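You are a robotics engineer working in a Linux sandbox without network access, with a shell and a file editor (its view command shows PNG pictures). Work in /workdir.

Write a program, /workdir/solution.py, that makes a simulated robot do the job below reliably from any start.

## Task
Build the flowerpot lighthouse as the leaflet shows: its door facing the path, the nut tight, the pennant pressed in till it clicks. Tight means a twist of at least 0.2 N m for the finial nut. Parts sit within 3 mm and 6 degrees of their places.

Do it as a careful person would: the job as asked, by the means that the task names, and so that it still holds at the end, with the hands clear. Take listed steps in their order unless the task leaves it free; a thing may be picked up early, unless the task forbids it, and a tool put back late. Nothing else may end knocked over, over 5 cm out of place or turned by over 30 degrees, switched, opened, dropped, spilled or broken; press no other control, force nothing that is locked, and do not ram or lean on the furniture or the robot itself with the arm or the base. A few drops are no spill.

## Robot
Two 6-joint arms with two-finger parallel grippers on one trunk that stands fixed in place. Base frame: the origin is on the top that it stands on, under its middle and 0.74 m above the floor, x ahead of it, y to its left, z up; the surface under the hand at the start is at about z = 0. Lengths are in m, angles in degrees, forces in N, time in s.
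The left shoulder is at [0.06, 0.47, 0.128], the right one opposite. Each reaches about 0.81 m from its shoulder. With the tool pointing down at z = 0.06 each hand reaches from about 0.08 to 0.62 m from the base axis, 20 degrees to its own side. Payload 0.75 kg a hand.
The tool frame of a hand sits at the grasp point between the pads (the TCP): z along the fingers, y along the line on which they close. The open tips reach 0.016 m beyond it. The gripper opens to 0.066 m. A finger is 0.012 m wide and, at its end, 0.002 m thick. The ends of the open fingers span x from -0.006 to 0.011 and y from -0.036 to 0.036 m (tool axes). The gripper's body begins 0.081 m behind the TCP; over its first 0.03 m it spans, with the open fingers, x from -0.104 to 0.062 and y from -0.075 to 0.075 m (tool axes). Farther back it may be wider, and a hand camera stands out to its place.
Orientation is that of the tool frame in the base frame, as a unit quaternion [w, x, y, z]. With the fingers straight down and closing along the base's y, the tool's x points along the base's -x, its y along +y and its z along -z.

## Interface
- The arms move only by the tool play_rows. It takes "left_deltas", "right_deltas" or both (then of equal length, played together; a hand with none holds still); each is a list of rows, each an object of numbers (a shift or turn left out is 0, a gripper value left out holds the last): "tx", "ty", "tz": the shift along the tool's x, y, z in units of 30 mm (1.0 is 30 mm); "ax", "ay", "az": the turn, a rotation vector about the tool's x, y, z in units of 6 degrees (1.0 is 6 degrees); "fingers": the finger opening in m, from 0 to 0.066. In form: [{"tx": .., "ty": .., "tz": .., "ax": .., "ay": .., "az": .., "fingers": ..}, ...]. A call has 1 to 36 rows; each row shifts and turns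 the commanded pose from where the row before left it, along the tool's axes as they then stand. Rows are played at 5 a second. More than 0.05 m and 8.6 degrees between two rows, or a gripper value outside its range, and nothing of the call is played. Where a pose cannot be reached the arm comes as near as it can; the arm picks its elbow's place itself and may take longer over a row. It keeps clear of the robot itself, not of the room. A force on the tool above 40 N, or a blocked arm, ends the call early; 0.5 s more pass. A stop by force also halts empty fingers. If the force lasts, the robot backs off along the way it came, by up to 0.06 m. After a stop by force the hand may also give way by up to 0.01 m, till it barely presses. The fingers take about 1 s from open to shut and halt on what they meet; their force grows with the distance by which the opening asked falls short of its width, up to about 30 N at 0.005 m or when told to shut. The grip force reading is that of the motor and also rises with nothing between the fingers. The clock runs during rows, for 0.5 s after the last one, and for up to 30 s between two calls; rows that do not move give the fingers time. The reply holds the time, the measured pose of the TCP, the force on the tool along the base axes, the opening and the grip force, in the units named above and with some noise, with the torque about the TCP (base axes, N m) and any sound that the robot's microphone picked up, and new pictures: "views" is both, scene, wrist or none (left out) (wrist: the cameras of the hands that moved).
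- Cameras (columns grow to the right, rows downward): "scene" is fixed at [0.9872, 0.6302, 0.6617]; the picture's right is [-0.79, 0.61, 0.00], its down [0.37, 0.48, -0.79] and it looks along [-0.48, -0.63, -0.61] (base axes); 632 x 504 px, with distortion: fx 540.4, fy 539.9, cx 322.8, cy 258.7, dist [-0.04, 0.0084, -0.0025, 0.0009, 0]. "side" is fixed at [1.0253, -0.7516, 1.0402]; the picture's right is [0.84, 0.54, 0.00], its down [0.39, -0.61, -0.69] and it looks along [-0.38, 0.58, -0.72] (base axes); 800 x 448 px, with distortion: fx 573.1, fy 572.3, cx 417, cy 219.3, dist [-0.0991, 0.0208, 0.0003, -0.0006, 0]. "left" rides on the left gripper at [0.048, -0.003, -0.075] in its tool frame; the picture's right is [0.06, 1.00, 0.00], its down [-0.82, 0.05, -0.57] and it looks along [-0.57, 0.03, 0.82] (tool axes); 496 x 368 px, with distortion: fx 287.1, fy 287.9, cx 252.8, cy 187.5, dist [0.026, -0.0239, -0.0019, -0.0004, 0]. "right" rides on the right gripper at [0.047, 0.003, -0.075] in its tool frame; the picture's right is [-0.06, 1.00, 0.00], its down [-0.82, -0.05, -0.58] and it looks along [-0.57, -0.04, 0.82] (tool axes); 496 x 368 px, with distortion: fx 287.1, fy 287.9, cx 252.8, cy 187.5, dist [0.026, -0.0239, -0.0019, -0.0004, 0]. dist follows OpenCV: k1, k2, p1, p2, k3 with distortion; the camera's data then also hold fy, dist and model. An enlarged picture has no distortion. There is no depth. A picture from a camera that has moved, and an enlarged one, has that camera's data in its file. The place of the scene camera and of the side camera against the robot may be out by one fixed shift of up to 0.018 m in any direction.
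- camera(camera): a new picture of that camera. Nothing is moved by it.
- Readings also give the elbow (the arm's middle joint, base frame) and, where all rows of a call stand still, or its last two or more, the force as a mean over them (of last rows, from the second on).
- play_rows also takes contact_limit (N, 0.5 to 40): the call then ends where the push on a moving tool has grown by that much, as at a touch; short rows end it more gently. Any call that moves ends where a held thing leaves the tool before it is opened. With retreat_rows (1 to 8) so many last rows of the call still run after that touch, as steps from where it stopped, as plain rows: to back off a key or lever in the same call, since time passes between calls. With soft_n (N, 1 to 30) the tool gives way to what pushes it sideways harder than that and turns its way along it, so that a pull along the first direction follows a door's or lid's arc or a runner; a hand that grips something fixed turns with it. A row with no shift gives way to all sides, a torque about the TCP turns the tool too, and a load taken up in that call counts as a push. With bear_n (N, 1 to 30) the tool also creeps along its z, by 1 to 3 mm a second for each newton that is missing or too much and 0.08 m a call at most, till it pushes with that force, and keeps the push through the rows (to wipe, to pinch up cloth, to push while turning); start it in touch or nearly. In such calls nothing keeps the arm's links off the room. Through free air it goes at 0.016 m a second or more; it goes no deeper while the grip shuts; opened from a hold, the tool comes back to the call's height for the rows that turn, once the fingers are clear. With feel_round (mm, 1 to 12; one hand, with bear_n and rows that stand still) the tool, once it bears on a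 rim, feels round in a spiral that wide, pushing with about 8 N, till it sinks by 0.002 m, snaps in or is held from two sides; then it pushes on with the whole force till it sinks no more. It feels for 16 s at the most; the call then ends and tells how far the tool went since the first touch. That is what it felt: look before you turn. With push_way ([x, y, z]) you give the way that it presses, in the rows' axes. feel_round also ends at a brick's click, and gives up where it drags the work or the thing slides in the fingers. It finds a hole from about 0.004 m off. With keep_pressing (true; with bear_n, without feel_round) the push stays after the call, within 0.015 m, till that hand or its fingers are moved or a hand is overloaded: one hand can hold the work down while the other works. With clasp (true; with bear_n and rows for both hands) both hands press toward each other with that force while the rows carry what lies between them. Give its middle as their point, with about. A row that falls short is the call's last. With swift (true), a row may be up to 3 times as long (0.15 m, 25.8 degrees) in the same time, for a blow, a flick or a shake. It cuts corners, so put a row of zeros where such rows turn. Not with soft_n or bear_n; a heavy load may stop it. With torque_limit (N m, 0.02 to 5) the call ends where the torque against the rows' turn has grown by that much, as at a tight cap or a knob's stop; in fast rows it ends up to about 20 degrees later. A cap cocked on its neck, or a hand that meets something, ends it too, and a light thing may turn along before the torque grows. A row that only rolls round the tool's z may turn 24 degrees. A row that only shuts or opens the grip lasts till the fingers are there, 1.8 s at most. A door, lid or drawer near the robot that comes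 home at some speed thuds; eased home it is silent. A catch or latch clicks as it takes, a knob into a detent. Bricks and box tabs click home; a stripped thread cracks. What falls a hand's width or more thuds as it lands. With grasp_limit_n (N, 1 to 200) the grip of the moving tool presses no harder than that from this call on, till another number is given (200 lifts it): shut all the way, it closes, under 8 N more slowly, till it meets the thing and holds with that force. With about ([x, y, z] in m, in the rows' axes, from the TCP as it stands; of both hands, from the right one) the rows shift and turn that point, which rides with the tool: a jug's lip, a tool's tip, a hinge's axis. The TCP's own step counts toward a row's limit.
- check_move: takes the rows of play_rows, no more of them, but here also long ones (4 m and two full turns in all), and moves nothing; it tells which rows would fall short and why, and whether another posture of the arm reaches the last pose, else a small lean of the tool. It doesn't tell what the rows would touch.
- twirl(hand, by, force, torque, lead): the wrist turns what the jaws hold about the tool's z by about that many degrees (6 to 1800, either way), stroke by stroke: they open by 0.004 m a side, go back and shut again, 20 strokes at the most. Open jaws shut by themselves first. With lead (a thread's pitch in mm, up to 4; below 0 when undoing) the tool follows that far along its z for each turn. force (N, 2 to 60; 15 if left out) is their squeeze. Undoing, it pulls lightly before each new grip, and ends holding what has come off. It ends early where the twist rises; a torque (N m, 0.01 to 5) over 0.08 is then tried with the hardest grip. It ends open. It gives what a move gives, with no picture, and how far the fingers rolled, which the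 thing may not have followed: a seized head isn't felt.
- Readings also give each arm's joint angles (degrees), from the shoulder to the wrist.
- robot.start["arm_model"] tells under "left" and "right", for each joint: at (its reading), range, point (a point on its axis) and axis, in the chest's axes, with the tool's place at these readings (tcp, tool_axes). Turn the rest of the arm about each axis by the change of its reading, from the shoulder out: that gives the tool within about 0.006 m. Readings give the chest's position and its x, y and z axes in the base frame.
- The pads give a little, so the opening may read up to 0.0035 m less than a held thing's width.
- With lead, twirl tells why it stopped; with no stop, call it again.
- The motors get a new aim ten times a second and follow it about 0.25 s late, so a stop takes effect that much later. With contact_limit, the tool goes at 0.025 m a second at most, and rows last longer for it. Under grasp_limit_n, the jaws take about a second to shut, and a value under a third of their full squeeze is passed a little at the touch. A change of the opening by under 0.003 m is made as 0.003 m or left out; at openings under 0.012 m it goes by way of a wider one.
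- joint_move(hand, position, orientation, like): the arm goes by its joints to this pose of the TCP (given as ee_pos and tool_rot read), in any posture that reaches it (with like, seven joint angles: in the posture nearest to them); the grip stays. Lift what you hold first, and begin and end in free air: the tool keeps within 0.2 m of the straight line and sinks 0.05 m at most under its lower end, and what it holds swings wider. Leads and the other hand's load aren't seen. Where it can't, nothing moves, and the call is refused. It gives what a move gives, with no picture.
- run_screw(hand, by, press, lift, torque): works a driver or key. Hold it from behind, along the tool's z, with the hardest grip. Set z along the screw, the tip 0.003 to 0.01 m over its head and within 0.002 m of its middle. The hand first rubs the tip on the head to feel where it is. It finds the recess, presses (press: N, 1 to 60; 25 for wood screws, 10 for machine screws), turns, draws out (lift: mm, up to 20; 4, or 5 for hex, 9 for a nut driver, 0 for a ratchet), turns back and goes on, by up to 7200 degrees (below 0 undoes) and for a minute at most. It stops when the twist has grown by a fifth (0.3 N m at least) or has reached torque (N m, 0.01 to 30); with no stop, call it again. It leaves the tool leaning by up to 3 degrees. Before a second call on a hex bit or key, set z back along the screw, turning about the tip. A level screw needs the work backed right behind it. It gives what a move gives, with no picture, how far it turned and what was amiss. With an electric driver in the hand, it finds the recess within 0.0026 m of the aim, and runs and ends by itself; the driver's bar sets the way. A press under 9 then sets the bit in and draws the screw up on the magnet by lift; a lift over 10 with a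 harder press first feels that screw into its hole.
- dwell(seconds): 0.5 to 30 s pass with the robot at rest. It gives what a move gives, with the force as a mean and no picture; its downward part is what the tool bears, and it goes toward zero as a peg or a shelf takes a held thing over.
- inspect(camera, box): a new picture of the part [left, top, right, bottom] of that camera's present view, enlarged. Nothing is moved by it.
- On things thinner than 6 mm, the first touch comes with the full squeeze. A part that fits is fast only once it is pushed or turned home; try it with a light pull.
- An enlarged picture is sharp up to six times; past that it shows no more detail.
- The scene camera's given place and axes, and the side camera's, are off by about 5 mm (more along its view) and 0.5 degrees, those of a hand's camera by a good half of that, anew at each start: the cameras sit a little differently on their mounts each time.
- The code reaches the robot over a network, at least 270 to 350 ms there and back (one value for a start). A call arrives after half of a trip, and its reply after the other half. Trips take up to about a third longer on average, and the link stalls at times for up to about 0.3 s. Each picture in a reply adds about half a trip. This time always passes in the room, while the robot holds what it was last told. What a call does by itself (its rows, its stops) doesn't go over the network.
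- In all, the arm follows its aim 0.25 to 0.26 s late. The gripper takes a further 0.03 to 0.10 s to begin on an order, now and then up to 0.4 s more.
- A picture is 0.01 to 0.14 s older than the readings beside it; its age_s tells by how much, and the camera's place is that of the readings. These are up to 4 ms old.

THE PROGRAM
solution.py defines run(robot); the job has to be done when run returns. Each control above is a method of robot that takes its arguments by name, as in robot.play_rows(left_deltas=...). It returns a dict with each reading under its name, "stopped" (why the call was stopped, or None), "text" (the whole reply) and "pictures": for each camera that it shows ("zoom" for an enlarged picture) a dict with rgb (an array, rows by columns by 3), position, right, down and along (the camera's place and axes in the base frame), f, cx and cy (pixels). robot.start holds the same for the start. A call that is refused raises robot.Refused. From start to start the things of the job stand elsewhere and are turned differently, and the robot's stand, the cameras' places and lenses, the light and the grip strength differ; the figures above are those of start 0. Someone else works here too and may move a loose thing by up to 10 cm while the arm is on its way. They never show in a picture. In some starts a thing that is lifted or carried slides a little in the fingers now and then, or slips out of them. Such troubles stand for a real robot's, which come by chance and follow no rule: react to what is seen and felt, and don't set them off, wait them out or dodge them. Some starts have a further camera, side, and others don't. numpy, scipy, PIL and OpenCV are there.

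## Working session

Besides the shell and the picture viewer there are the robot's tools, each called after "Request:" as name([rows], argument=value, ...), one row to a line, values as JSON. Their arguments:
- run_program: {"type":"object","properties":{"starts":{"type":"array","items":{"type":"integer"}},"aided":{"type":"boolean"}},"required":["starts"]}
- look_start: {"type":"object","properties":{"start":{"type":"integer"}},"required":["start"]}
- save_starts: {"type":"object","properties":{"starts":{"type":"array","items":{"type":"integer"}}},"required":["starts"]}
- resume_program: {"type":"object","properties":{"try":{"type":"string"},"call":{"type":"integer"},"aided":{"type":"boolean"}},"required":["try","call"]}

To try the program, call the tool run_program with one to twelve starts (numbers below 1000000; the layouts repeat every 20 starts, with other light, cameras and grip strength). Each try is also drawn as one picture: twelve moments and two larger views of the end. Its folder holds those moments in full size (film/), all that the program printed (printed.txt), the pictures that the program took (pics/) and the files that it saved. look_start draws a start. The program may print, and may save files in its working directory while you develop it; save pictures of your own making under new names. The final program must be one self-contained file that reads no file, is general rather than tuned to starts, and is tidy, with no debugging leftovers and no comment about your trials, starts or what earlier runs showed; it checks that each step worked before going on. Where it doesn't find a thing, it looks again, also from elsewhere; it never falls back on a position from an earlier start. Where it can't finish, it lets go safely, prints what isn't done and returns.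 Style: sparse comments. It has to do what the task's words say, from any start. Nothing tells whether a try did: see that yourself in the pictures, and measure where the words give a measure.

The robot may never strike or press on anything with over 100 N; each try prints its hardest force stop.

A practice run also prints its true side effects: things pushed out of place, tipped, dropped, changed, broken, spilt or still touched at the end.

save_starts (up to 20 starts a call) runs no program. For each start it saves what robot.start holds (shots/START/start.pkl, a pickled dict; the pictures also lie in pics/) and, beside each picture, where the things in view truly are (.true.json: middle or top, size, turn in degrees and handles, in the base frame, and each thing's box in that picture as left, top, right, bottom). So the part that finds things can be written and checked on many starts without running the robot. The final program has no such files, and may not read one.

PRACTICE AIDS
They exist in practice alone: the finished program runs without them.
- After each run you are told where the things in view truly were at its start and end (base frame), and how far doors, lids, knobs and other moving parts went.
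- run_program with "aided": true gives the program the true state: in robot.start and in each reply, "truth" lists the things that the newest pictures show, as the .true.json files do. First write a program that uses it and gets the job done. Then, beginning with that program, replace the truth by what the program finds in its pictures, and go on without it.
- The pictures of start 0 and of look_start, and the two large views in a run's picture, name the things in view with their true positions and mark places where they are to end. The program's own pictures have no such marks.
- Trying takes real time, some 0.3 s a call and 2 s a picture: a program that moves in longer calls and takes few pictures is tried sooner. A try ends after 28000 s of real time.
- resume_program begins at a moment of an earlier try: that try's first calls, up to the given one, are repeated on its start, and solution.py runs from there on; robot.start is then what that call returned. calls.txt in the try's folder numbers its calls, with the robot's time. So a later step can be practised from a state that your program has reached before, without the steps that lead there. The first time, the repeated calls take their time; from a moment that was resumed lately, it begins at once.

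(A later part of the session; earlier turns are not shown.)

```bash
cd /workdir; cat src/c_vision.py
```

```text
# ---------------------------------------------------------------- fitting shapes to pictures

PAINTS = {  # log brightness, red against blue, green against both; then their spreads
    "table": (5.1, -0.24, 0.02, 0.28, 0.16, 0.04), "wood": (5.1, 0.39, 0.11, 0.26, 0.11, 0.045),
    "green": (4.7, 0.19, 0.65, 0.3, 0.11, 0.08), "pine": (4.05, 0, 0.68, 0.3, 0.18, 0.17),
    "clay": (5.05, 0.62, -0.15, 0.25, 0.14, 0.07), "white": (5.1, 0.07, 0.02, 0.35, 0.11, 0.04),
    "red": (4.45, 1.02, -1, 0.38, 0.24, 0.25), "cream": (5.05, 0.3, 0.12, 0.38, 0.17, 0.045),
    "black": (4.0, 0.06, 0, 0.5, 0.16, 0.05), "yellow": (4.55, 1.4, 0.8, 0.41, 0.5, 0.35),
    "birch": (4.8, 0.29, 0.01, 0.36, 0.18, 0.05), "blue": (4.65, -0.82, -0.14, 0.28, 0.25, 0.07),
    "brass": (4.75, 0.8, 0.35, 0.48, 0.36, 0.16), "brown": (4.65, 0.53, 0.01, 0.35, 0.14, 0.05),
}
LAYER = {paint: 8 + k for k, paint in enumerate(PAINTS)}


@functools.cache
def likeness():
    """For every colour, at six bits a channel, how likely each paint is."""
    r, g, b = np.log(np.indices((64, 64, 64), np.float32).reshape(3, -1) * 4 + 11.5)
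    tone = np.c_[(r + g + b) / 3, r - b, 2 * g - r - b]
    odds = np.array([(1 + np.sum(((tone - p[:3]) / p[3:]) ** 2, 1) / 8) ** -5.5 / np.prod(p[3:]) ** 0.5
                     for p in np.float32(list(PAINTS.values()))])
    return (255 * np.sqrt(odds / (odds.max(0) + 0.02))).astype(np.uint8)


class Frame:
    """The pose of a camera, of a hand or, with a shape, of a thing; it rides along with its parent."""

    def __init__(self, at, shape=None, name="", parent=None):
        self.shape, self.name, self.parent = shape, name, parent
        self.pose = at

    @property
    def pose(self):
        return self.parent.pose @ self.local if self.parent else self.local

    @pose.setter
    def pose(self, at):
        self.local = inv(self.parent.pose) @ at if self.parent else np.array(at)

    @property
    def middle(self):
        return carry(self.pose, self.shape.middle) if self.shape else self.pose[:3, 3]

    def ride(self, parent):
        at, self.parent = self.pose, parent
        self.pose = at

    def lineage(self):
        return [self] + (self.parent.lineage() if self.parent else [])

    def distance(self, points):
        at = self.pose
        return self.shape.distance((points - at[:3, 3]) @ at[:3, :3])


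def covariance(sigma, axes=np.eye(3), lever=np.zeros(3)):
    """The covariance of a frame's nudge, from standard deviations along some axes at a point away from its origin."""
    T = np.block([[axes, np.cross(lever, axes.T).T], [np.zeros((3, 3)), axes]]) * sigma
    return T @ T.T


def camera_pose(picture):
    axes = np.c_[picture["right"], picture["down"], picture["along"]]
    return pose(Rotation.from_matrix(axes).as_matrix(), picture["position"])


class View:
    """An undistorted picture, its camera's frame and the things that are known to stand in the way."""

    def __init__(self, picture, camera, screens=()):
        self.camera, self.screens = camera, list(screens)
        self.f = np.array([picture["f"], picture.get("fy", picture["f"])])
        self.c = np.array([picture["cx"], picture["cy"]])
        self.rgb = np.ascontiguousarray(picture["rgb"])
        if picture.get("dist") is not None:
            K = np.array([[self.f[0], 0, self.c[0]], [0, self.f[1], self.c[1]], [0, 0, 1]])
            self.rgb = cv2.undistort(self.rgb, K, np.array(picture["dist"], float))
        self.size = np.array(self.rgb.shape[1::-1])
        self.cache = {}

    def frozen(self):
        """This view, no longer tied to the arms."""
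        self.screens = [Frame(screen.pose, screen.shape) for screen in self.screens]
        self.camera = Frame(self.camera.pose) if self.camera.parent else self.camera
        return self

    @property
    def eye(self):
        return self.camera.pose[:3, 3]

    def local(self, points):
        return (points - self.eye) @ self.camera.pose[:3, :3]

    def project(self, points):
        p = self.local(points)
        return p[..., :2] / np.maximum(p[..., 2:], 1e-3) * self.f + self.c

    def ray(self, pixel):
        return unit(self.camera.pose[:3, :3] @ np.r_[(pixel - self.c) / self.f, 1])

    def on_level(self, pixel, z):
        ray = self.ray(pixel)
        return self.eye + ray * (z - self.eye[2]) / ray[2]

    def shows(self, points, margin=3):
        u = self.project(points)
        return ((u > margin) & (u < self.size - 1 - margin)).all(-1) & (self.local(points)[..., 2] > 0.02)

    def pixel(self, point):
        """The width of a pixel at that point."""
        return max(self.local(point)[2], 0.04) / self.f[0]

    def tone(self):
        """Log brightness and two colour differences, so that an edge counts alike in light and shade."""
        if "tone" not in self.cache:
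            rgb = cv2.GaussianBlur(self.rgb.astype(np.float32), (0, 0), 0.8)
            rgb += 0.25 * rgb.mean() + 5
            mix = np.array([[0.3, 0.45, 0.25], [0.8, -0.8, 0], [0.35, 0.35, -0.7]], np.float32)
            self.cache["tone"] = cv2.transform(np.log(rgb, out=rgb), mix)
        return self.cache["tone"]

    def layers(self, level):
        """Edge strength in eight directions and the likeness to each paint, shrunk by 2 ** level."""
        if level not in self.cache:
            if level == 0:
                maps = np.empty((8 + len(PAINTS), *self.size[::-1]), np.uint8)
                for top in range(0, self.size[1], 128):
                    band, skip = slice(max(top - 3, 0), top + 131), min(top, 3)
                    maps[:, top:top + 128] = self.band_layers(band)[:, skip:skip + 128]
            else:
                maps = np.array([cv2.pyrDown(cv2.dilate(m, np.ones((3, 3))) if k < 8 else m)
                                 for k, m in enumerate(self.layers(level - 1))])
            self.cache[level] = maps
        return self.cache[level]

    def band_layers(self, band):
        gx, gy = (cv2.Sobel(self.tone()[band], cv2.CV_32F, *d, scale=1 / 8) for d in ((1, 0), (0, 1)))
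        xx, xy, yy = (cv2.transform(a * b, np.ones((1, 3))) for a, b in ((gx, gx), (gx, gy), (gy, gy)))
        power = xx + yy + 1e-9
        strength = 255 * power / (power + self.faint() ** 2)
        c2, s2 = (xx - yy) / power, 2 * xy / power
        edges = [(strength * np.maximum(c2 * float(np.cos(a)) + s2 * float(np.sin(a)), 0)).astype(np.uint8)
                 for a in np.arange(8) * np.pi / 4]
        colour = (cv2.GaussianBlur(self.rgb[band], (0, 0), 0.8) >> 2) @ np.array([4096, 64, 1], np.int32)
        return np.array(edges + [table[colour] for table in likeness()])

    def read(self, level, layer, x, y):
        maps = self.layers(level)
        x, y = ((u / 2 ** level + 0.5).astype(np.int32).clip(0, n - 1) for u, n in zip((x, y), maps.shape[:0:-1]))
        return maps[layer, y, x] / np.float32(255)

    def nearby(self, level, layer, points, radius):
        """The most that a layer shows round each point."""
        width = 2 * int(radius / self.pixel(points.mean(0)) / 2 ** level + 0.5) + 1
        most = cv2.dilate(self.layers(level)[layer], np.ones((width, width)))
        x, y = (self.project(points) / 2 ** level + 0.5).astype(int).clip(0, np.array(most.shape[::-1]) - 1).T
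        return most[y, x] / 255

    def faint(self):
        """The step in tone per pixel that just stands out from the grain."""
        if "faint" not in self.cache:
            grain = np.median(norm(np.diff(self.tone()[::4], axis=1), axis=2))
            self.cache["faint"] = float(0.012 + 2.5 * grain)
        return self.cache["faint"]

    def unhidden(self, points, things, own=None):
        keep = self.shows(points)
        for thing in list(things) + self.screens:
            k = np.flatnonzero(keep)
            ray, to = unit(points[k] - self.eye), thing.middle - self.eye
            k = k[to @ to - (ray @ to) ** 2 < thing.shape.size ** 2]
            if len(k):
                back = inv(thing.pose)
                depth = 0.3 * MM if thing is own else -0.2 * MM
                keep[k] = ~thing.shape.hides(carry(back, points[k]), carry(back, self.eye), depth)
        return keep

    def outline(self, thing, others=(), count=260):
        """Points on the visible edges of a thing, and the edges' normals in the picture."""
        if not self.shows(thing.middle, -thing.shape.size / self.pixel(thing.middle)):
            return np.zeros((0, 3)), np.zeros((0, 2))
        pitch = max(3 * self.pixel(thing.middle), thing.shape.size * 16 / count)
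        points, tangents = thing.shape.outline(carry(inv(thing.pose), self.eye), pitch)
        points, tangents = carry(thing.pose, points), tangents @ thing.pose[:3, :3].T
        keep = self.unhidden(points, [thing] + [o for o in others if o is not thing], thing)
        keep &= np.abs(np.sum(tangents * unit(points - self.eye), 1)) < 0.97
        points, tangents = points[keep], tangents[keep]
        along = unit(self.project(points + tangents * 1e-4) - self.project(points))
        return points, along[:, ::-1] * [1, -1]

    def painted(self, thing, others=(), count=60):
        """Points on the visible faces of a thing, and the layers of their paints."""
        points, normals, paints = thing.shape.skin(thing.shape.size / 8)
        points, normals = carry(thing.pose, points), normals @ thing.pose[:3, :3].T
        facing = np.sum(normals * unit(self.eye - points), 1) * np.isin(paints, list(PAINTS))
        k = np.flatnonzero(facing > np.arange(len(points)) * 0.618 % 1 * max(facing.clip(0).sum() / count, 1))
        k = k[self.unhidden(points[k], [thing] + [o for o in others if o is not thing], thing)]
        return points[k], np.array([LAYER[paint] for paint in paints[k]], int)

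    def cues(self, thing, others=(), count=120):
        """Points of a thing, and the layers that should be bright where they fall."""
        (edges, normals), (faces, paints) = self.outline(thing, others, count), self.painted(thing, others, count / 3)
        ways = np.round(np.arctan2(normals[:, 1], normals[:, 0]) * 8 / np.pi).astype(int) % 8
        return np.vstack([edges, faces]), np.r_[ways, paints]

    def find_edges(self, points, normals, reach):
        """For each point the offset in pixels of the likeliest edge along its normal, and how clear that is."""
        steps = np.arange(-np.ceil(reach) - 2, np.ceil(reach) + 3)
        line = self.project(points)[:, None] + normals[:, None] * steps[:, None]
        across = normals[:, None, ::-1] * [1.3, -1.3]
        tone = sum(cv2.remap(self.tone(), (line + k * across).astype(np.float32), None, cv2.INTER_LINEAR,
                             borderMode=cv2.BORDER_REPLICATE) for k in (-1, 0, 1)) / 3
        slope = norm(tone[:, 2:] - tone[:, :-2], axis=2) / 2
        before, mid, after, steps = slope[:, :-2], slope[:, 1:-1], slope[:, 2:], steps[2:-2]
        clear = mid ** 2 / (mid ** 2 + self.faint() ** 2) * ((mid >= before) & (mid > after))
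        best = np.arange(len(points)), np.argmax(clear * mid ** 0.25 * np.exp(-(steps / reach) ** 2), 1)
        fine = (after - before)[best] / (2 * (2 * mid - before - after)[best].clip(1e-6))
        return steps[best[1]] + fine.clip(-0.5, 0.5), clear[best]

    def pull(self, points, normals):
        """How fast each point moves along its normal in the picture as it moves in space."""
        p = self.local(points)
        n = normals * self.f / p[:, 2:]
        return np.c_[n, -np.sum(n * p[:, :2], 1) / p[:, 2]] @ self.camera.pose[:3, :3].T


def sway(frame, thing, view):
    """1 where moving the frame moves the thing in the view, -1 where it moves the camera, else 0."""
    return (frame in thing.lineage()) - (frame in view.camera.lineage())


def fit(things, views, free, others=(), reaches=(6, 4, 3, 2), means=None):
    """Moves the free frames (frame: spread or covariance of its prior) till the things lie on the views' edges."""
    slot = {frame: slice(6 * k, 6 * k + 6) for k, frame in enumerate(free)}
    means = {frame: frame.local for frame in free} | (means or {})
    prior = block_diag(*[inv(s if s.ndim == 2 else covariance(s)) for s in free.values()])
    for reach in reaches:
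        rows, offsets, weights = [np.zeros((0, len(prior)))], [[]], [[]]
        for view, thing in itertools.product(views, things):
            signs = {f: sway(f, thing, view) for f in free}
            if not any(signs.values()):
                continue
            points, normals = view.outline(thing, [*things, *others])
            if len(points) < 6:
                continue
            offset, clear = view.find_edges(points, normals, reach)
            pull, row = view.pull(points, normals), np.zeros((len(points), len(prior)))
            for frame, sign in signs.items():
                if sign:
                    row[:, slot[frame]] = sign * np.c_[pull, np.cross(points - frame.pose[:3, 3], pull)]
            noise = 0.5 + (0.15 * MM / view.pixel(thing.middle)) ** 2
            rows.append(row)
            offsets.append(offset)
            weights.append(clear / noise / (1 + len(points) / 60))
        J, offset, weight = np.vstack(rows), np.concatenate(offsets), np.concatenate(weights)
        home = np.concatenate([gap(f.pose, f.parent.pose @ means[f] if f.parent else means[f]) for f in free])
        step = np.zeros(len(prior))
        for scale in reach * np.array([1, 0.6, 0.4, 0.3]) + 0.3:
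            w = weight / (1 + ((offset - J @ step) / scale) ** 2) ** 2
            H = J.T @ (J * w[:, None]) + prior
            step = np.linalg.solve(H, J.T @ (w * offset) + prior @ home)
        for frame in sorted(free, key=lambda f: -len(f.lineage())):
            frame.pose = nudged(frame.pose, step[slot[frame]])
    doubt = inv(H)
    return {frame: doubt[s, s] for frame, s in slot.items()}


def match(thing, views, others=()):
    """The share of a thing's visible edges that the views bear out, and how many points of them were in view."""
    hits = [np.zeros(0)]
    for view in views:
        points, normals = view.outline(thing, others)
        if len(points):
            offset, clear = view.find_edges(points, normals, 3)
            hits.append(clear * np.exp(-(offset / (1.2 + 0.25 * MM / view.pixel(thing.middle))) ** 2))
    hits = np.concatenate(hits)
    return hits.sum() / (len(hits) + 10), len(hits)


def borne_out(things, views, others=()):
    """The share of some things' visible edges that the views bear out; what is hidden gets the benefit of the doubt."""
    scores, counts = np.array([match(thing, views, others) for thing in things]).T
    return (scores @ (counts + 10) + 5) / (counts.sum() + 10)


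def tint(thing, views, others=()):
    """How well the colours of a thing's visible faces are borne out."""
    seen = [np.array([0.5])]
    for view in views:
        points, layers = view.painted(thing, others)
        seen.append(view.read(0, layers, *view.project(points).T))
    return np.concatenate(seen).mean()


def find_door(pot, views, others):
    """Turns the large pot's pose to where its blue door is seen, or else can hide; tells whether it was seen."""
    ring = (rz(np.arange(360) * DEG) @ DOOR_MIDLINE.T).transpose(0, 2, 1).reshape(-1, 3)
    points, normals = carry(pot.pose, ring), unit(unit(ring * [1, 1, 0]) + 0.23 * UP) @ pot.pose[:3, :3].T
    votes, weight = np.zeros(len(ring)), np.full(len(ring), 0.1)
    for view in views:
        w = (np.sum(normals * unit(view.eye - points), 1) - 0.25).clip(0) * MM / view.pixel(pot.middle)
        w *= view.unhidden(points, [t for t in others if t is not pot])
        x, y = view.project(points).round().clip(0, view.size - 1).astype(int).T
        red, _, blue = np.log(view.rgb[y, x] + 10.0).T
        votes, weight = votes + w * np.clip((blue - red - 0.35) / 0.25, -1, 1), weight + w
    profile = votes.reshape(360, -1).sum(1) / weight.reshape(360, -1).sum(1)
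    apart = np.abs(wrap(np.subtract.outer(*[np.arange(360) * DEG] * 2)))
    score = np.clip((16.5 * DEG - apart) / (2 * DEG), 0, 1) @ profile / 31
    seen = score.max() > 0.35
    turn = np.argmax(score if seen else score + 0.1 * np.cos(apart) @ profile / 100 - 0.1 * apart[0]) * DEG
    say("   door", round(score.max(), 2), round(wrap(turn) / DEG))  # DEV
    pot.pose = pot.pose @ pose(rz(turn))
    return seen


def hunt(frame, things, views, sigma, others=(), tries=600):
    """A coarse random search for the pose of one frame, a thing's or a camera's."""
    centre, sets = frame.middle, []
    for view in views:
        moving = [t for t in things if sway(frame, t, view)]
        found = [view.cues(t, [*things, *others]) for t in moving]
        if sum(len(p) for p, _ in found) > 5:
            points, layers = (np.concatenate(x) for x in zip(*found))
            k = RNG.permutation(len(points))[:300]
            pull = [view.pull(points[k], np.tile(axis, (len(k), 1))) for axis in np.eye(2)]
            J = np.array([np.c_[g, np.cross(points[k] - centre, g)] for g in pull]) * sway(frame, moving[0], view)
            sets.append((view, view.project(points[k]).T, (J * sigma).astype(np.float32), layers[k]))
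    if not sets:
        return
    cloud = RNG.normal(size=(3 * tries, 6)).astype(np.float32)
    cloud[0], width = 0, 0.4
    while True:
        score, blur = -0.004 * np.sum(cloud ** 2, 1), 0
        for view, u, J, layers in sets:
            jitter = width * np.sqrt(np.mean(J ** 2) * 6)
            level, blur = int(np.clip(np.log2(jitter / 1.2), 0, 4)), max(blur, jitter)
            seen = view.read(level, layers, u[0] + cloud @ J[0].T, u[1] + cloud @ J[1].T)
            score += seen.sum(1) / sum(len(s[3]) for s in sets)
        best = cloud[np.argsort(-score)[:tries // 25]]
        if blur < 1.2:
            break
        width *= 0.6
        cloud = np.vstack([best, best[RNG.integers(len(best), size=tries)]
                           + (RNG.normal(size=(tries, 6)) * width).astype(np.float32)])
    step = best[0] * sigma
    frame.pose = shifted(turned_about(frame.pose, rot(step[3:]), centre), step[:3])


def locate(frame, things, views, sigma, others=(), rounds=2, enough=0.75):
    """Searches for one frame's pose and fits it; keeps the best of some rounds and tells how well that matches."""
    start, best = frame.local, (-1, frame.local)
    for k in range(rounds + 1):
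        frame.local = start
        if k:
            hunt(frame, things, views, sigma, others)
        fit(things, views, {frame: sigma * 1.5}, others, means={frame: start})
        scores, counts = np.array([match(t, [v for v in views if sway(frame, t, v)], [*things, *others])
                                   for t in things]).T
        best = max(best, (scores @ counts / (counts.sum() + 1e-9), frame.local), key=lambda b: b[0])
        if best[0] > enough:
            break
    frame.local = best[1]
    return best[0]


# ---------------------------------------------------------------- searching the table

UPS = {  # the directions in a thing that can point up when it is at rest
    "hut": [UP, (1, 0, 0), (0, 1, 0), (-13, 0, -16), (1, 0, 3), (0, 1, 3)],
    "pennant": [UP] + [(-0.2, y, z) for y in (-1, 1) for z in (-0.3, 0, 0.3)],
} | dict.fromkeys(FIXTURES := ("base", "board", "leaflet", "rack"), [UP])
TWO_ENDED = ("spacer", "bead", "tube")
FLAT = np.array([1, 1, 0.02, 0.01, 0.01, 1])


def resting(name):
    tilts = np.array((0, 20, 90) if name in TWO_ENDED else (0, 20, 75, 105, 180)) * DEG
    for up in UPS.get(name, ry(tilts) @ UP):
        up = unit(np.array(up, float))
        count = 24 if name in UPS else 1 if abs(up[2]) > 0.99 else 8 if up[2] > 0.5 else 16
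        yield from rz(np.arange(count) * 2 * np.pi / count) @ swing(up, UP)


def lowest(shape, R):
    """Where a shape's origin is when it rests, so turned, on a floor with its middle over the origin."""
    return -R @ shape.middle * [1, 1, 0] - UP * (shape.skin(shape.size / 8)[0] @ R[2]).min()


def flipped(thing):
    return thing.pose @ turned_about(np.eye(4), ry(np.pi), thing.shape.middle)


def floor_under(points, things):
    z = np.zeros(len(points))
    for thing in things:
        if thing.name in ("board", "rack", "base"):
            low, high = thing.shape.solids[0].box
            local = carry(inv(thing.pose), points)[:, :2]
            z[((local > low[:2]) & (local < high[:2])).all(1)] = thing.pose[2, 3] + high[2]
    return z


def lay_flat(thing, others):
    """Sets a thing that seems to stand upright squarely on its floor; tells whether it did."""
    floor = floor_under(thing.middle[None], [t for t in others if t is not thing and thing.name != "board"])[0]
    if upright := tilt_of(thing.pose) < 5 * DEG and abs(thing.pose[2, 3] - floor) < 7 * MM:
        thing.pose = pose(rz(yaw_of(thing.pose)), (*thing.pose[:2, 3], floor))
    return upright


def quality(thing, views, others=()):
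    edges, count = match(thing, views, others)
    colour = 0.7 if thing.shape.clear else tint(thing, views, others)
    return edges ** 0.6 * colour ** 0.4 * count / (count + 8)


def search(name, views, area, others=(), tries=8):
    """The likeliest poses of a thing that rests somewhere in an area, as (quality, frame), the best first."""
    shape = SHAPES[name]
    step, skin = max(shape.size / 10, 2.5 * MM), shape.skin(shape.size / 8)
    levels = [int(np.clip(np.log2(step / view.pixel(np.array([0.5, 0, 0]))) + 0.3, 0, 5)) for view in views]
    spots = grid(*area, step)
    spots[:, 2] = floor_under(spots, others)
    middles = spots + UP * min(np.ptp(shape.box, axis=0).min() / 2, 0.02)
    solid = [t for t in others if t.name not in ("board", "rack")]
    seen = np.array([view.unhidden(middles, solid) for view in views])
    keep = seen.any(0)
    if not shape.clear:
        paints = [LAYER[p] for p in PAINTS if np.mean(skin[2] == p) > 0.08]
        near = [[view.nearby(level, paint, middles, radius) for paint in paints]
                for radius in (shape.size / 4, shape.size) for view, level in zip(views, levels)]
        inner, outer = np.reshape(near, (2, len(views), len(paints), -1)) > 0.55
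        keep &= (inner.any(1) | ~seen).all(0) & (outer & seen[:, None]).any(0).all(0)
    for thing in solid:
        keep &= thing.distance(middles) > 3 * MM
    cells, hits = (spots[:, :2] // 0.12) @ [100, 1], []
    for cell, R in itertools.product(np.unique(cells[keep]), list(resting(name))):
        k = np.flatnonzero(keep & (cells == cell))
        offset = lowest(shape, R)
        sample, score = Frame(pose(R, spots[k].mean(0) + offset), shape), 0
        for view, level, visible in zip(views, levels, seen):
            points, layers = view.cues(sample, (), 70)
            u = view.project(spots[k] + offset + R @ shape.middle)
            du = view.project(points) - view.project(sample.middle)
            share = view.read(level, layers, u[:, :1] + du[:, 0], u[:, 1:] + du[:, 1]).sum(1) / (len(du) + 3)
            score = score + np.where(visible[k], share, 0.45)
        hits.append((score.max(), pose(R, spots[k[score.argmax()]] + offset)))
    sigma, found, begun = spread(step / MM * 0.7, 8) * (FLAT if name in FIXTURES else 1), [], []
    for _, at in sorted(hits, key=lambda h: -h[0]):
        thing = Frame(at, shape, name)
        if sum(norm(thing.middle - middle) < shape.size * 0.7 for middle in begun) < tries / 2:
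            begun.append(thing.middle)
            hunt(thing, [thing], views, sigma, others, 300)
            fit([thing], views, {thing: sigma}, others)
            if name in TWO_ENDED and thing.pose[2, 2] < 0:
                thing.pose = flipped(thing)
            found.append((quality(thing, views, others), thing))
            if len(found) == tries:
                break
    return sorted(found, key=lambda f: -f[0])
```

```bash
cd /workdir; cat src/e_room.py src/f_survey.py
```

```text
# ---------------------------------------------------------------- the room

LEVER = np.array([0.6, 0.6, 0.45, 0.2, 0.25, 0.1])
WARY = {"hand": 15 * MM, "finger": 15 * MM, "arm": 20 * MM, "leaflet": 10 * MM, "board": -1.2 * MM}


def patch(link, points, margin):
    middle = (points.min(0) + points.max(0)) / 2
    return link, points, margin, middle, (norm(points - middle, axis=1) + margin).max()


@functools.cache
def arm_patches(opening):
    """Groups of points on the arm: their link, how far each is to stay from things, and a ball round them."""
    patches = [patch(k, shape.skin(20 * MM)[0], 10 * MM) for k, shape in LINKS.items()]
    points = np.vstack([PALM.skin(9 * MM)[0], *(solid.corners for solid in PALM.solids)])
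    patches += [patch(5, points[pick], 3 * MM) for pick in (points[:, 2] < -0.15, (points[:, 2] >= -0.15)
                & (points[:, 0] < -0.03), (points[:, 2] >= -0.15) & (points[:, 0] >= -0.03))]
    for side, shape in FINGERS.items():
        points = np.vstack([shape.skin(4 * MM)[0], shape.solids[0].corners])
        patches.append(patch(5, points + (0, side * opening / 2, 0), np.maximum(-points[:, 2] * 0.035, 0)))
    return patches


class Obstacles:
    """The table and some things as they stand now."""

    def __init__(self, things):
        self.shapes, self.back = [t.shape for t in things], inv(np.array([t.pose for t in things]))
        self.boxes, self.wary = np.array([s.box for s in self.shapes]), [WARY.get(t.name, 0) for t in things]

    def clearance(self, arm, q, opening, load=None, plenty=12 * MM, too_little=-1):
        """How far the arm and its load stay from everything; exact only between too little and plenty."""
        links, patches = arm.chain.links(q), arm_patches(round(opening, 3))
        if load is not None:
            patches = [*patches, patch(5, carry(load.local, load.shape.skin(6 * MM)[0]), 0)]
        middles, radii = np.array([carry(links[p[0]], p[3]) for p in patches]), np.array([p[4] for p in patches])
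        least = plenty
        for i in np.flatnonzero(middles[:, 2] - radii < plenty):
            link, points, margin = patches[i][:3]
            least = min(least, (points @ links[link][2, :3] + links[link][2, 3] - margin).min() - WARY["board"])
        local = middles @ self.back[:, :3, :3].transpose(0, 2, 1) + self.back[:, None, :3, 3]
        bound = norm(local - local.clip(self.boxes[:, :1], self.boxes[:, 1:]), axis=2) - radii - np.c_[self.wary]
        for k, i in zip(*np.unravel_index(np.argsort(bound, None), bound.shape)):
            if bound[k, i] > least or least < too_little:
                break
            link, points, margin = patches[i][:3]
            points, margin = carry(self.back[k] @ links[link], points), np.broadcast_to(margin, len(points))
            near = norm(points - points.clip(*self.boxes[k]), axis=1) < max(least, 0) + margin + self.wary[k] + MM
            if near.any():
                least = min(least, (self.shapes[k].distance(points[near]) - margin[near]).min() - self.wary[k])
        return least


class Room:
    """The fixed cameras, the things on the table and both arms."""

    def __init__(self, robot):
        self.link, self.things, self.lost = Link(robot), [], []
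        self.arms = self.link.arms = [Arm(self.link, name) for name in ("left", "right")]
        self.lenses = {name: robot.start["pictures"][name] for name in ("scene", "side")
                       if name in robot.start["pictures"]}
        self.cameras = {name: Frame(camera_pose(lens)) for name, lens in self.lenses.items()}

    def named(self, *names):
        return [thing for thing in self.things if thing.name in names]

    @property
    def base(self):
        return next(thing for thing in self.things + self.lost if thing.name == "base")

    @property
    def landmarks(self):
        return [t for t in self.things if t.name not in ("leaflet", "clutter", "tube")]

    def bodies(self, but=None):
        return [frame for arm in self.arms if arm is not but for frame in arm.body]

    # ------------------------------------------------------------ seeing

    def pixels(self, name, points):
        """Where points lie in a fixed camera's own picture, and how far away they are."""
        lens, p = self.lenses[name], carry(inv(self.cameras[name].pose), points)
        u = p[..., :2] / p[..., 2:]
        bulge = 1 + lens["dist"][0] * np.sum(u * u, -1, keepdims=True)
        return u * bulge * lens["f"] + (lens["cx"], lens["cy"]), p[..., 2]

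    def enlarge(self, name, centre, share):
        size = np.array(self.lenses[name]["rgb"].shape[1::-1])
        half = size * share / 2
        centre = np.clip(centre, half, size - half)
        box = np.r_[centre - half, centre + half].round().astype(int).tolist()
        return self.link.call("inspect", camera=name, box=box)["pictures"]["zoom"]

    def zoom(self, name, point, radius):
        lens, (centre, distance) = self.lenses[name], self.pixels(name, point)
        share = np.clip(2 * radius / distance * lens["f"] / len(lens["rgb"]), 1 / 6, 1)
        return View(self.enlarge(name, centre, share), self.cameras[name], self.bodies())

    def panorama(self, name):
        """The whole work area, stitched from enlarged pictures."""
        whole = View(self.link.call("camera", camera=name)["pictures"][name], self.cameras[name])
        area = grid((0.22, 0.74), (-0.52, 0.53), 0.02)
        u, distance = self.pixels(name, np.vstack([area, area + UP * 0.06]))
        u = u[((u > 0) & (u < whole.size)).all(1)]
        scale = np.clip(np.median(distance) / whole.f[0] / (0.6 * MM), 2, 5)
        low, span = u.min(0), np.ptp(u, axis=0)
        count = np.ceil(span * scale / whole.size / 0.95).astype(int)
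        f, c = whole.f[0] * scale, (whole.c - low + 15) * scale

        def pasted(rgb, own_f, own_c):
            shape = ((span + 30) * scale).astype(int).tolist()
            return cv2.warpAffine(rgb, np.c_[np.diag(f / own_f), c - f / own_f * own_c], shape)

        rgb = pasted(whole.rgb, whole.f, whole.c)
        for k in np.ndindex(*count):
            centre = low + (np.array(k) + 0.5) / count * span
            if (np.abs(u - centre) < span / count / 2).all(1).sum() > 8:
                tile = View(self.enlarge(name, centre, 1 / scale), None)
                new = pasted(np.dstack([tile.rgb, np.full(tile.size[::-1], 255, np.uint8)]), tile.f, tile.c)
                inside = new[..., 3] == 255
                gain = np.median((rgb[inside][::9, 1] + 1.0) / (new[inside][::9, 1] + 1.0))
                rgb[inside] = np.minimum(new[inside][:, :3] * gain, 255)
        return View({"rgb": rgb, "f": f, "cx": c[0], "cy": c[1]}, self.cameras[name], self.bodies())

    def watch(self, point, radius=0.05):
        return [self.zoom(name, point, radius) for name in self.cameras]

    def family(self, thing):
        return [t for t in self.things if thing in t.lineage()]

    def observe(self, arm, point, loose, radius=0.06):
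        """Fits the hand and some things (thing: spread) to fresh pictures of a point, and gives the pictures."""
        views = self.watch(point, radius) + [arm.view()]
        seen = [*{*loose, *self.landmarks}, *arm.fingers.values()]
        means, best = {frame: frame.local for frame in (arm.hand, *loose)}, (-1,)
        for scale in (1, 3, 7):
            for thing, sigma in loose.items():
                own = views[-1:] if thing is arm.held else views[:-1] if scale < 5 else views
                locate(thing, self.family(thing), own, sigma * scale, self.things, enough=0.68)
            locate(arm.hand, seen, views, spread(2, 0.7), self.things, 1, 0.6)
            free = {arm.hand: spread(2, 0.7)} | {thing: sigma * scale for thing, sigma in loose.items()}
            doubt = fit(seen, views, free, self.things, (4, 3, 2), means)[arm.hand]
            scores = {thing: borne_out(self.family(thing), views, self.things) for thing in loose}
            if min(scores.values()) > best[0]:
                best = min(scores.values()), scores, doubt, {frame: frame.local for frame in means}
            for frame in means:
                frame.local = means[frame]
            if best[0] > 0.55:
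                break
        least, scores, doubt, poses = best
        for frame in poses if least > 0.42 else ():
            frame.local = poses[frame]
        LOG(self, "observe%d" % scale, arm, views, loose, scores, gap(means[arm.hand], arm.hand.local))  # DEV
        if least <= 0.42:
            raise Trouble(f"the {min(scores, key=scores.get).name} is not where it should be")
        arm.sighted(doubt)
        return views

    # ------------------------------------------------------------ keeping clear

    def obstacles(self, arm, skip=(), other_arm=True):
        others = self.things + self.bodies(arm) * other_arm
        return Obstacles([thing for thing in others if thing not in skip and thing is not arm.held])

    def route(self, arm, goal, opening, margin):
        """Postures that lead to the goal along clear straight lines in the joints."""
        obstacles = self.obstacles(arm)
        ends = [(arm.chain.tool(q), obstacles.clearance(arm, q, opening, arm.held, margin + 2 * MM))
                for q in (arm.q, goal)]

        def clear(q):
            M = arm.chain.tool(q)
            need = min(margin, *(c - 2 * MM + 0.15 * norm(gap(M, E)[:3]) for E, c in ends))
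            return obstacles.clearance(arm, q, opening, arm.held, need + MM, need) > need

        def open_way(i, j):
            if (i, j) not in known:
                steps = arm.sweep(nodes[i], nodes[j], 18 * MM)
                known[i, j] = all(clear(steps[k]) for k in RNG.permutation(len(steps)))
            return known[i, j]

        nodes, known = [arm.q, goal], {}
        for batch in range(6):
            for _ in range(12 * bool(batch)):
                M = arm.chain.tool(arm.q + (goal - arm.q) * RNG.choice([0, 1, RNG.random()]))
                back = unit((arm.shoulder - M[:3, 3]) * [1, 1, 0])
                M = shifted(M, UP * RNG.uniform(0.03, max(0.33 - M[2, 3], 0.08)) + back * RNG.uniform(0, 0.04 * batch)
                            + RNG.normal(size=3) * 0.01 * batch)
                if (q := arm.solve(M)) is not None and clear(q):
                    nodes.append(q)
            ways = [(0, *via, 1) for n in range(3) for via in itertools.permutations(range(2, len(nodes)), n)]
            ways.sort(key=lambda w: sum(0.15 + norm((nodes[i] - nodes[j]) * LEVER) for i, j in zip(w, w[1:])))
            for way in ways:
                legs = list(zip(way, way[1:]))
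                if all(known.get(leg, True) for leg in legs) and all(open_way(*leg) for leg in legs):
                    return [nodes[i] for i in way]
        raise Trouble(f"no clear way for the {arm.name} arm")

    def travel(self, arm, goal, opening=None, margin=0.025):
        if goal is None:
            raise Trouble(f"the {arm.name} arm does not reach")
        arm.chain = Chain(arm.sign, arm.errors)
        way = self.route(arm, goal, max(arm.opening, opening or 0), margin)
        arm.follow([q for a, b in zip(way, way[1:]) for q in arm.sweep(a, b) + [b]], opening)

    def park(self, arm):
        goal = arm.solve(leaning(arm.shoulder * [1, 1, 0] + [0.27, 0, 0.25], 0, 10 * DEG))
        if np.abs(goal - arm.q).max() > 5 * DEG:
            self.travel(arm, goal)
        if arm.adrift:
            arm.anchor()

    def make_way(self, arm):
        self.park(self.arms[arm is self.arms[0]])


# ---------------------------------------------------------------- finding everything

TABLE, BEHIND = ((0.2, 0.78), (-0.6, 0.55)), ((0.1, 0.4), (-0.3, 0.3))
PARTS = ("large", "medium", "small", "saucer", "roof", "hut", "tree", "bead", "nut", "pennant", "spacer", "spacer",
         "tube")
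SURE = 0.56


def around(point, radius):
    return tuple((max(x - radius, low), min(x + radius, high)) for x, (low, high) in zip(point, TABLE))


class Survey(Room):
    """Finds the things, and by them the true places of the cameras and the errors of the arms."""

    def survey(self):
        self.things, self.lost = [], []
        views = [self.panorama(name).frozen() for name in self.cameras]
        bases = [self.best("base", [view], TABLE)[1] for view in views]
        for view, base in zip(views, bases):
            view.camera.pose = shifted(view.camera.pose, np.mean([b.middle for b in bases], 0) - base.middle)
        for name in ("base", "board", "board", "leaflet", "rack", *PARTS):
            score, thing = self.best(name, views, BEHIND if name == "leaflet" else TABLE)
            self.things.append(thing)
            if name in PARTS and score < SURE:
                self.lost.append(self.things.pop())
            if name in ("board", "rack", PARTS[-1]):
                self.adjust(views)
        self.things += self.clutter(views)
        SURVEYED(self, views)  # DEV
        for arm in self.arms:
            self.park(arm)
        looks = {arm: self.learn(arm) for arm in self.arms}
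        near = [view for arm in self.arms for _, view in looks[arm]]
        for thing in self.named(*PARTS):
            if quality(thing, near, self.things) < SURE:
                self.things.remove(thing)
                again = self.best(thing.name, views + near, around(thing.middle, 0.02))
                if again[0] > quality(thing, views + near, self.things):
                    thing.pose = again[1].pose
                self.things.append(thing)
        self.adjust(views + near)
        for arm in self.arms:
            doubts = [fit(self.landmarks, [view], {view.camera: spread(8, 3)}, self.things, (3, 2))[view.camera]
                      for _, view in looks[arm]]
            arm.sightings = [(q, view.camera.pose, doubt) for (q, view), doubt in zip(looks[arm], doubts)]
            arm.calibrate()
        SURVEYED(self, views + near)  # DEV

    def best(self, name, views, area):
        found = search(name, views, area, self.things)
        say("   search", name, np.round([f[0] for f in found], 2).tolist())  # DEV
        return found[0] if found else (0, Frame(np.eye(4), SHAPES[name], name))

    def adjust(self, views):
        """Fits the cameras and all things to each other."""
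        means = {self.cameras[name]: camera_pose(lens) for name, lens in self.lenses.items()}
        things = [t for t in self.things if t.name not in ("leaflet", "clutter")]
        for reaches in ((8, 6, 4, 3), (4, 3, 2)):
            free = {thing: spread(15, 5) * (FLAT / [1, 1, 2, 1, 1, 1] if lay_flat(thing, things) else 1)
                    for thing in things}
            fit(things, views, free | {view.camera: spread(10, 0.5 if view.camera in means else 2) for view in views},
                self.things, reaches, means)

    def clutter(self, views):
        """Heaps on the table that are no part of the job."""
        spots = grid((0.2, 0.64), (-0.45, 0.7), 0.01, 0.015)
        seen = np.array([view.unhidden(spots - UP * 0.014, self.things) & view.unhidden(spots, self.things)
                         for view in views])
        bare = np.array([sum(view.read(4, LAYER[paint], *view.project(spots).T) for paint in ("table", "white")) > 0.85
                         for view in views])
        heap = (seen.any(0) & ~(seen & bare).any(0)).astype(np.uint8).reshape(len(np.unique(spots[:, 0])), -1)
        count, labels = cv2.connectedComponents(cv2.morphologyEx(heap, cv2.MORPH_OPEN, np.ones((5, 5))))
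        heaps = [spots[labels.ravel() == k] * [1, 1, 0] for k in range(1, count)]
        return [Frame(np.eye(4), Shape(Block(np.vstack([p, p + UP * 0.035]) / MM, "cloth")), "clutter") for p in heaps]

    def review(self, point, radius=0.14):
        """Checks the things round a point against fresh pictures, and looks for those that have moved."""
        views = self.watch(point, radius)
        for thing in self.named("base", *PARTS):
            if thing in self.things and (not thing.parent or thing.name in ("tree", "hut", "pennant")):
                (edges, count), colour = match(thing, views, self.things), tint(thing, views, self.things)
                REVIEWED(self, thing, views, edges, colour, count)  # DEV
                if count > 30 and (edges < 0.35 or colour < 0.4):
                    self.find(thing)

    def outlooks(self, point, size):
        """Pictures and the areas to search in them, ever wider."""
        yield self.watch(point, size + 0.03), around(point, 0.015)
        yield self.watch(point * [1, 1, 0], 0.15), around(point, 0.13)
        for arm in self.arms:
            self.park(arm)
        views = [self.panorama(name).frozen() for name in self.cameras]
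        yield views, TABLE
        for arm in sorted(self.arms, key=lambda a: a.reach(pose(p=point))):
            for q in self.postures(arm)[::7]:
                self.travel(arm, q, margin=0.04)
                if view := self.recognise(arm, spread(3, 1)):
                    yield [*views, view], TABLE
            self.park(arm)

    def guesses(self, thing):
        return [thing.pose]

    def lose(self, thing):
        family = self.family(thing)
        self.things, self.lost = [t for t in self.things if t not in family], self.lost + family
        thing.ride(None)

    def find(self, thing):
        """Looks for a thing till it is found; else it counts as lost."""
        self.lose(thing)
        for views, area in self.outlooks(thing.middle, thing.shape.size):
            found = [self.best(thing.name, views, area)]
            for guess in (Frame(at, thing.shape, thing.name) for at in self.guesses(thing)):
                locate(guess, [guess], views, spread(2, 3), self.things, 1)
                found.append((quality(guess, views, self.things) + 0.02, guess))
            score, best = max(found, key=lambda f: f[0])
            FOUND(self, thing, best, score, views)  # DEV
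            if score > SURE:
                thing.pose = best.pose
                self.things += [t for t in self.lost if thing in t.lineage()]
                self.lost = [t for t in self.lost if t not in self.things]
                return

    def vantage(self, point, normal):
        """An arm and a posture in which its camera looks squarely at a spot on a surface."""
        options = []
        for arm, heading, lean, distance in itertools.product(self.arms, TURNS, (10, 25, 40), (0.17, 0.22)):
            M = leaning(np.zeros(3), heading, lean * DEG)
            eye = M @ arm.mount
            if (facing := -eye[:3, 2] @ normal) > 0.3:
                q = arm.chain.solve(shifted(M, point - carry(eye, UP * distance)))
                options.append((strain(q) / 10 - facing + distance, arm, q))
        for cost, arm, q in sorted(options, key=lambda o: o[0]):
            if cost < 1 and self.obstacles(arm, other_arm=False).clearance(arm, q, WIDE, None, 0.02) > 0.015:
                return arm, q
        raise Trouble("no camera can look there")

    def postures(self, arm):
        """Postures in free air from which the arm's camera sees much."""
        postures = []
        for _ in range(60):
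            bearing = arm.sign * RNG.uniform(10, 45) * DEG
            point = arm.shoulder * [1, 1, 0] + rz(bearing) @ [RNG.uniform(0.3, 0.48), 0, RNG.uniform(0.17, 0.3)]
            q = arm.solve(leaning(point, bearing + RNG.uniform(-0.6, 0.6), RNG.uniform(0, 30) * DEG))
            if q is not None and self.obstacles(arm).clearance(arm, q, WIDE, None, 0.06) > 0.05:
                seen = carry(inv(arm.chain.tool(q) @ arm.mount), np.array([t.middle for t in self.landmarks]))
                postures.append((np.sum(norm(seen[:, :2] / [0.75, 0.55], axis=1) < seen[:, 2]), q))
        return [q for _, q in sorted(postures, key=lambda p: -p[0])[:20]]

    def learn(self, arm):
        """Finds the errors of an arm from what its camera sees in a few postures; gives those postures and views."""
        postures, looks = self.postures(arm), []
        while postures and len(looks) < 4:
            q = postures.pop(int(np.argmax([min([norm(q - k) for k, _ in looks], default=0) for q in postures])))
            self.travel(arm, q, WIDE, 0.04)
            if view := self.recognise(arm, spread(10, 3) / (1 + len(looks) / 2)):
                arm.find_fingers()
                looks.append((arm.sightings[-1][0], view))
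        if len(looks) < 4:
            raise Trouble(f"the {arm.name} camera does not recognise the table")
        self.park(arm)
        return looks

    def recognise(self, arm, sigma):
        view = arm.view()
        score = locate(arm.hand, self.landmarks, [view], sigma, self.things, 4, 0.6)
        LOG(self, "learn", arm, [view], self.landmarks, score, gap(arm.chain.tool(arm.q), arm.hand.local))  # DEV
        if score > 0.45:
            doubt = fit(self.landmarks, [view], {arm.hand: spread(8, 3)}, self.things, (3, 2))[arm.hand]
            view.frozen()
            arm.sighted(doubt)
            return view
```

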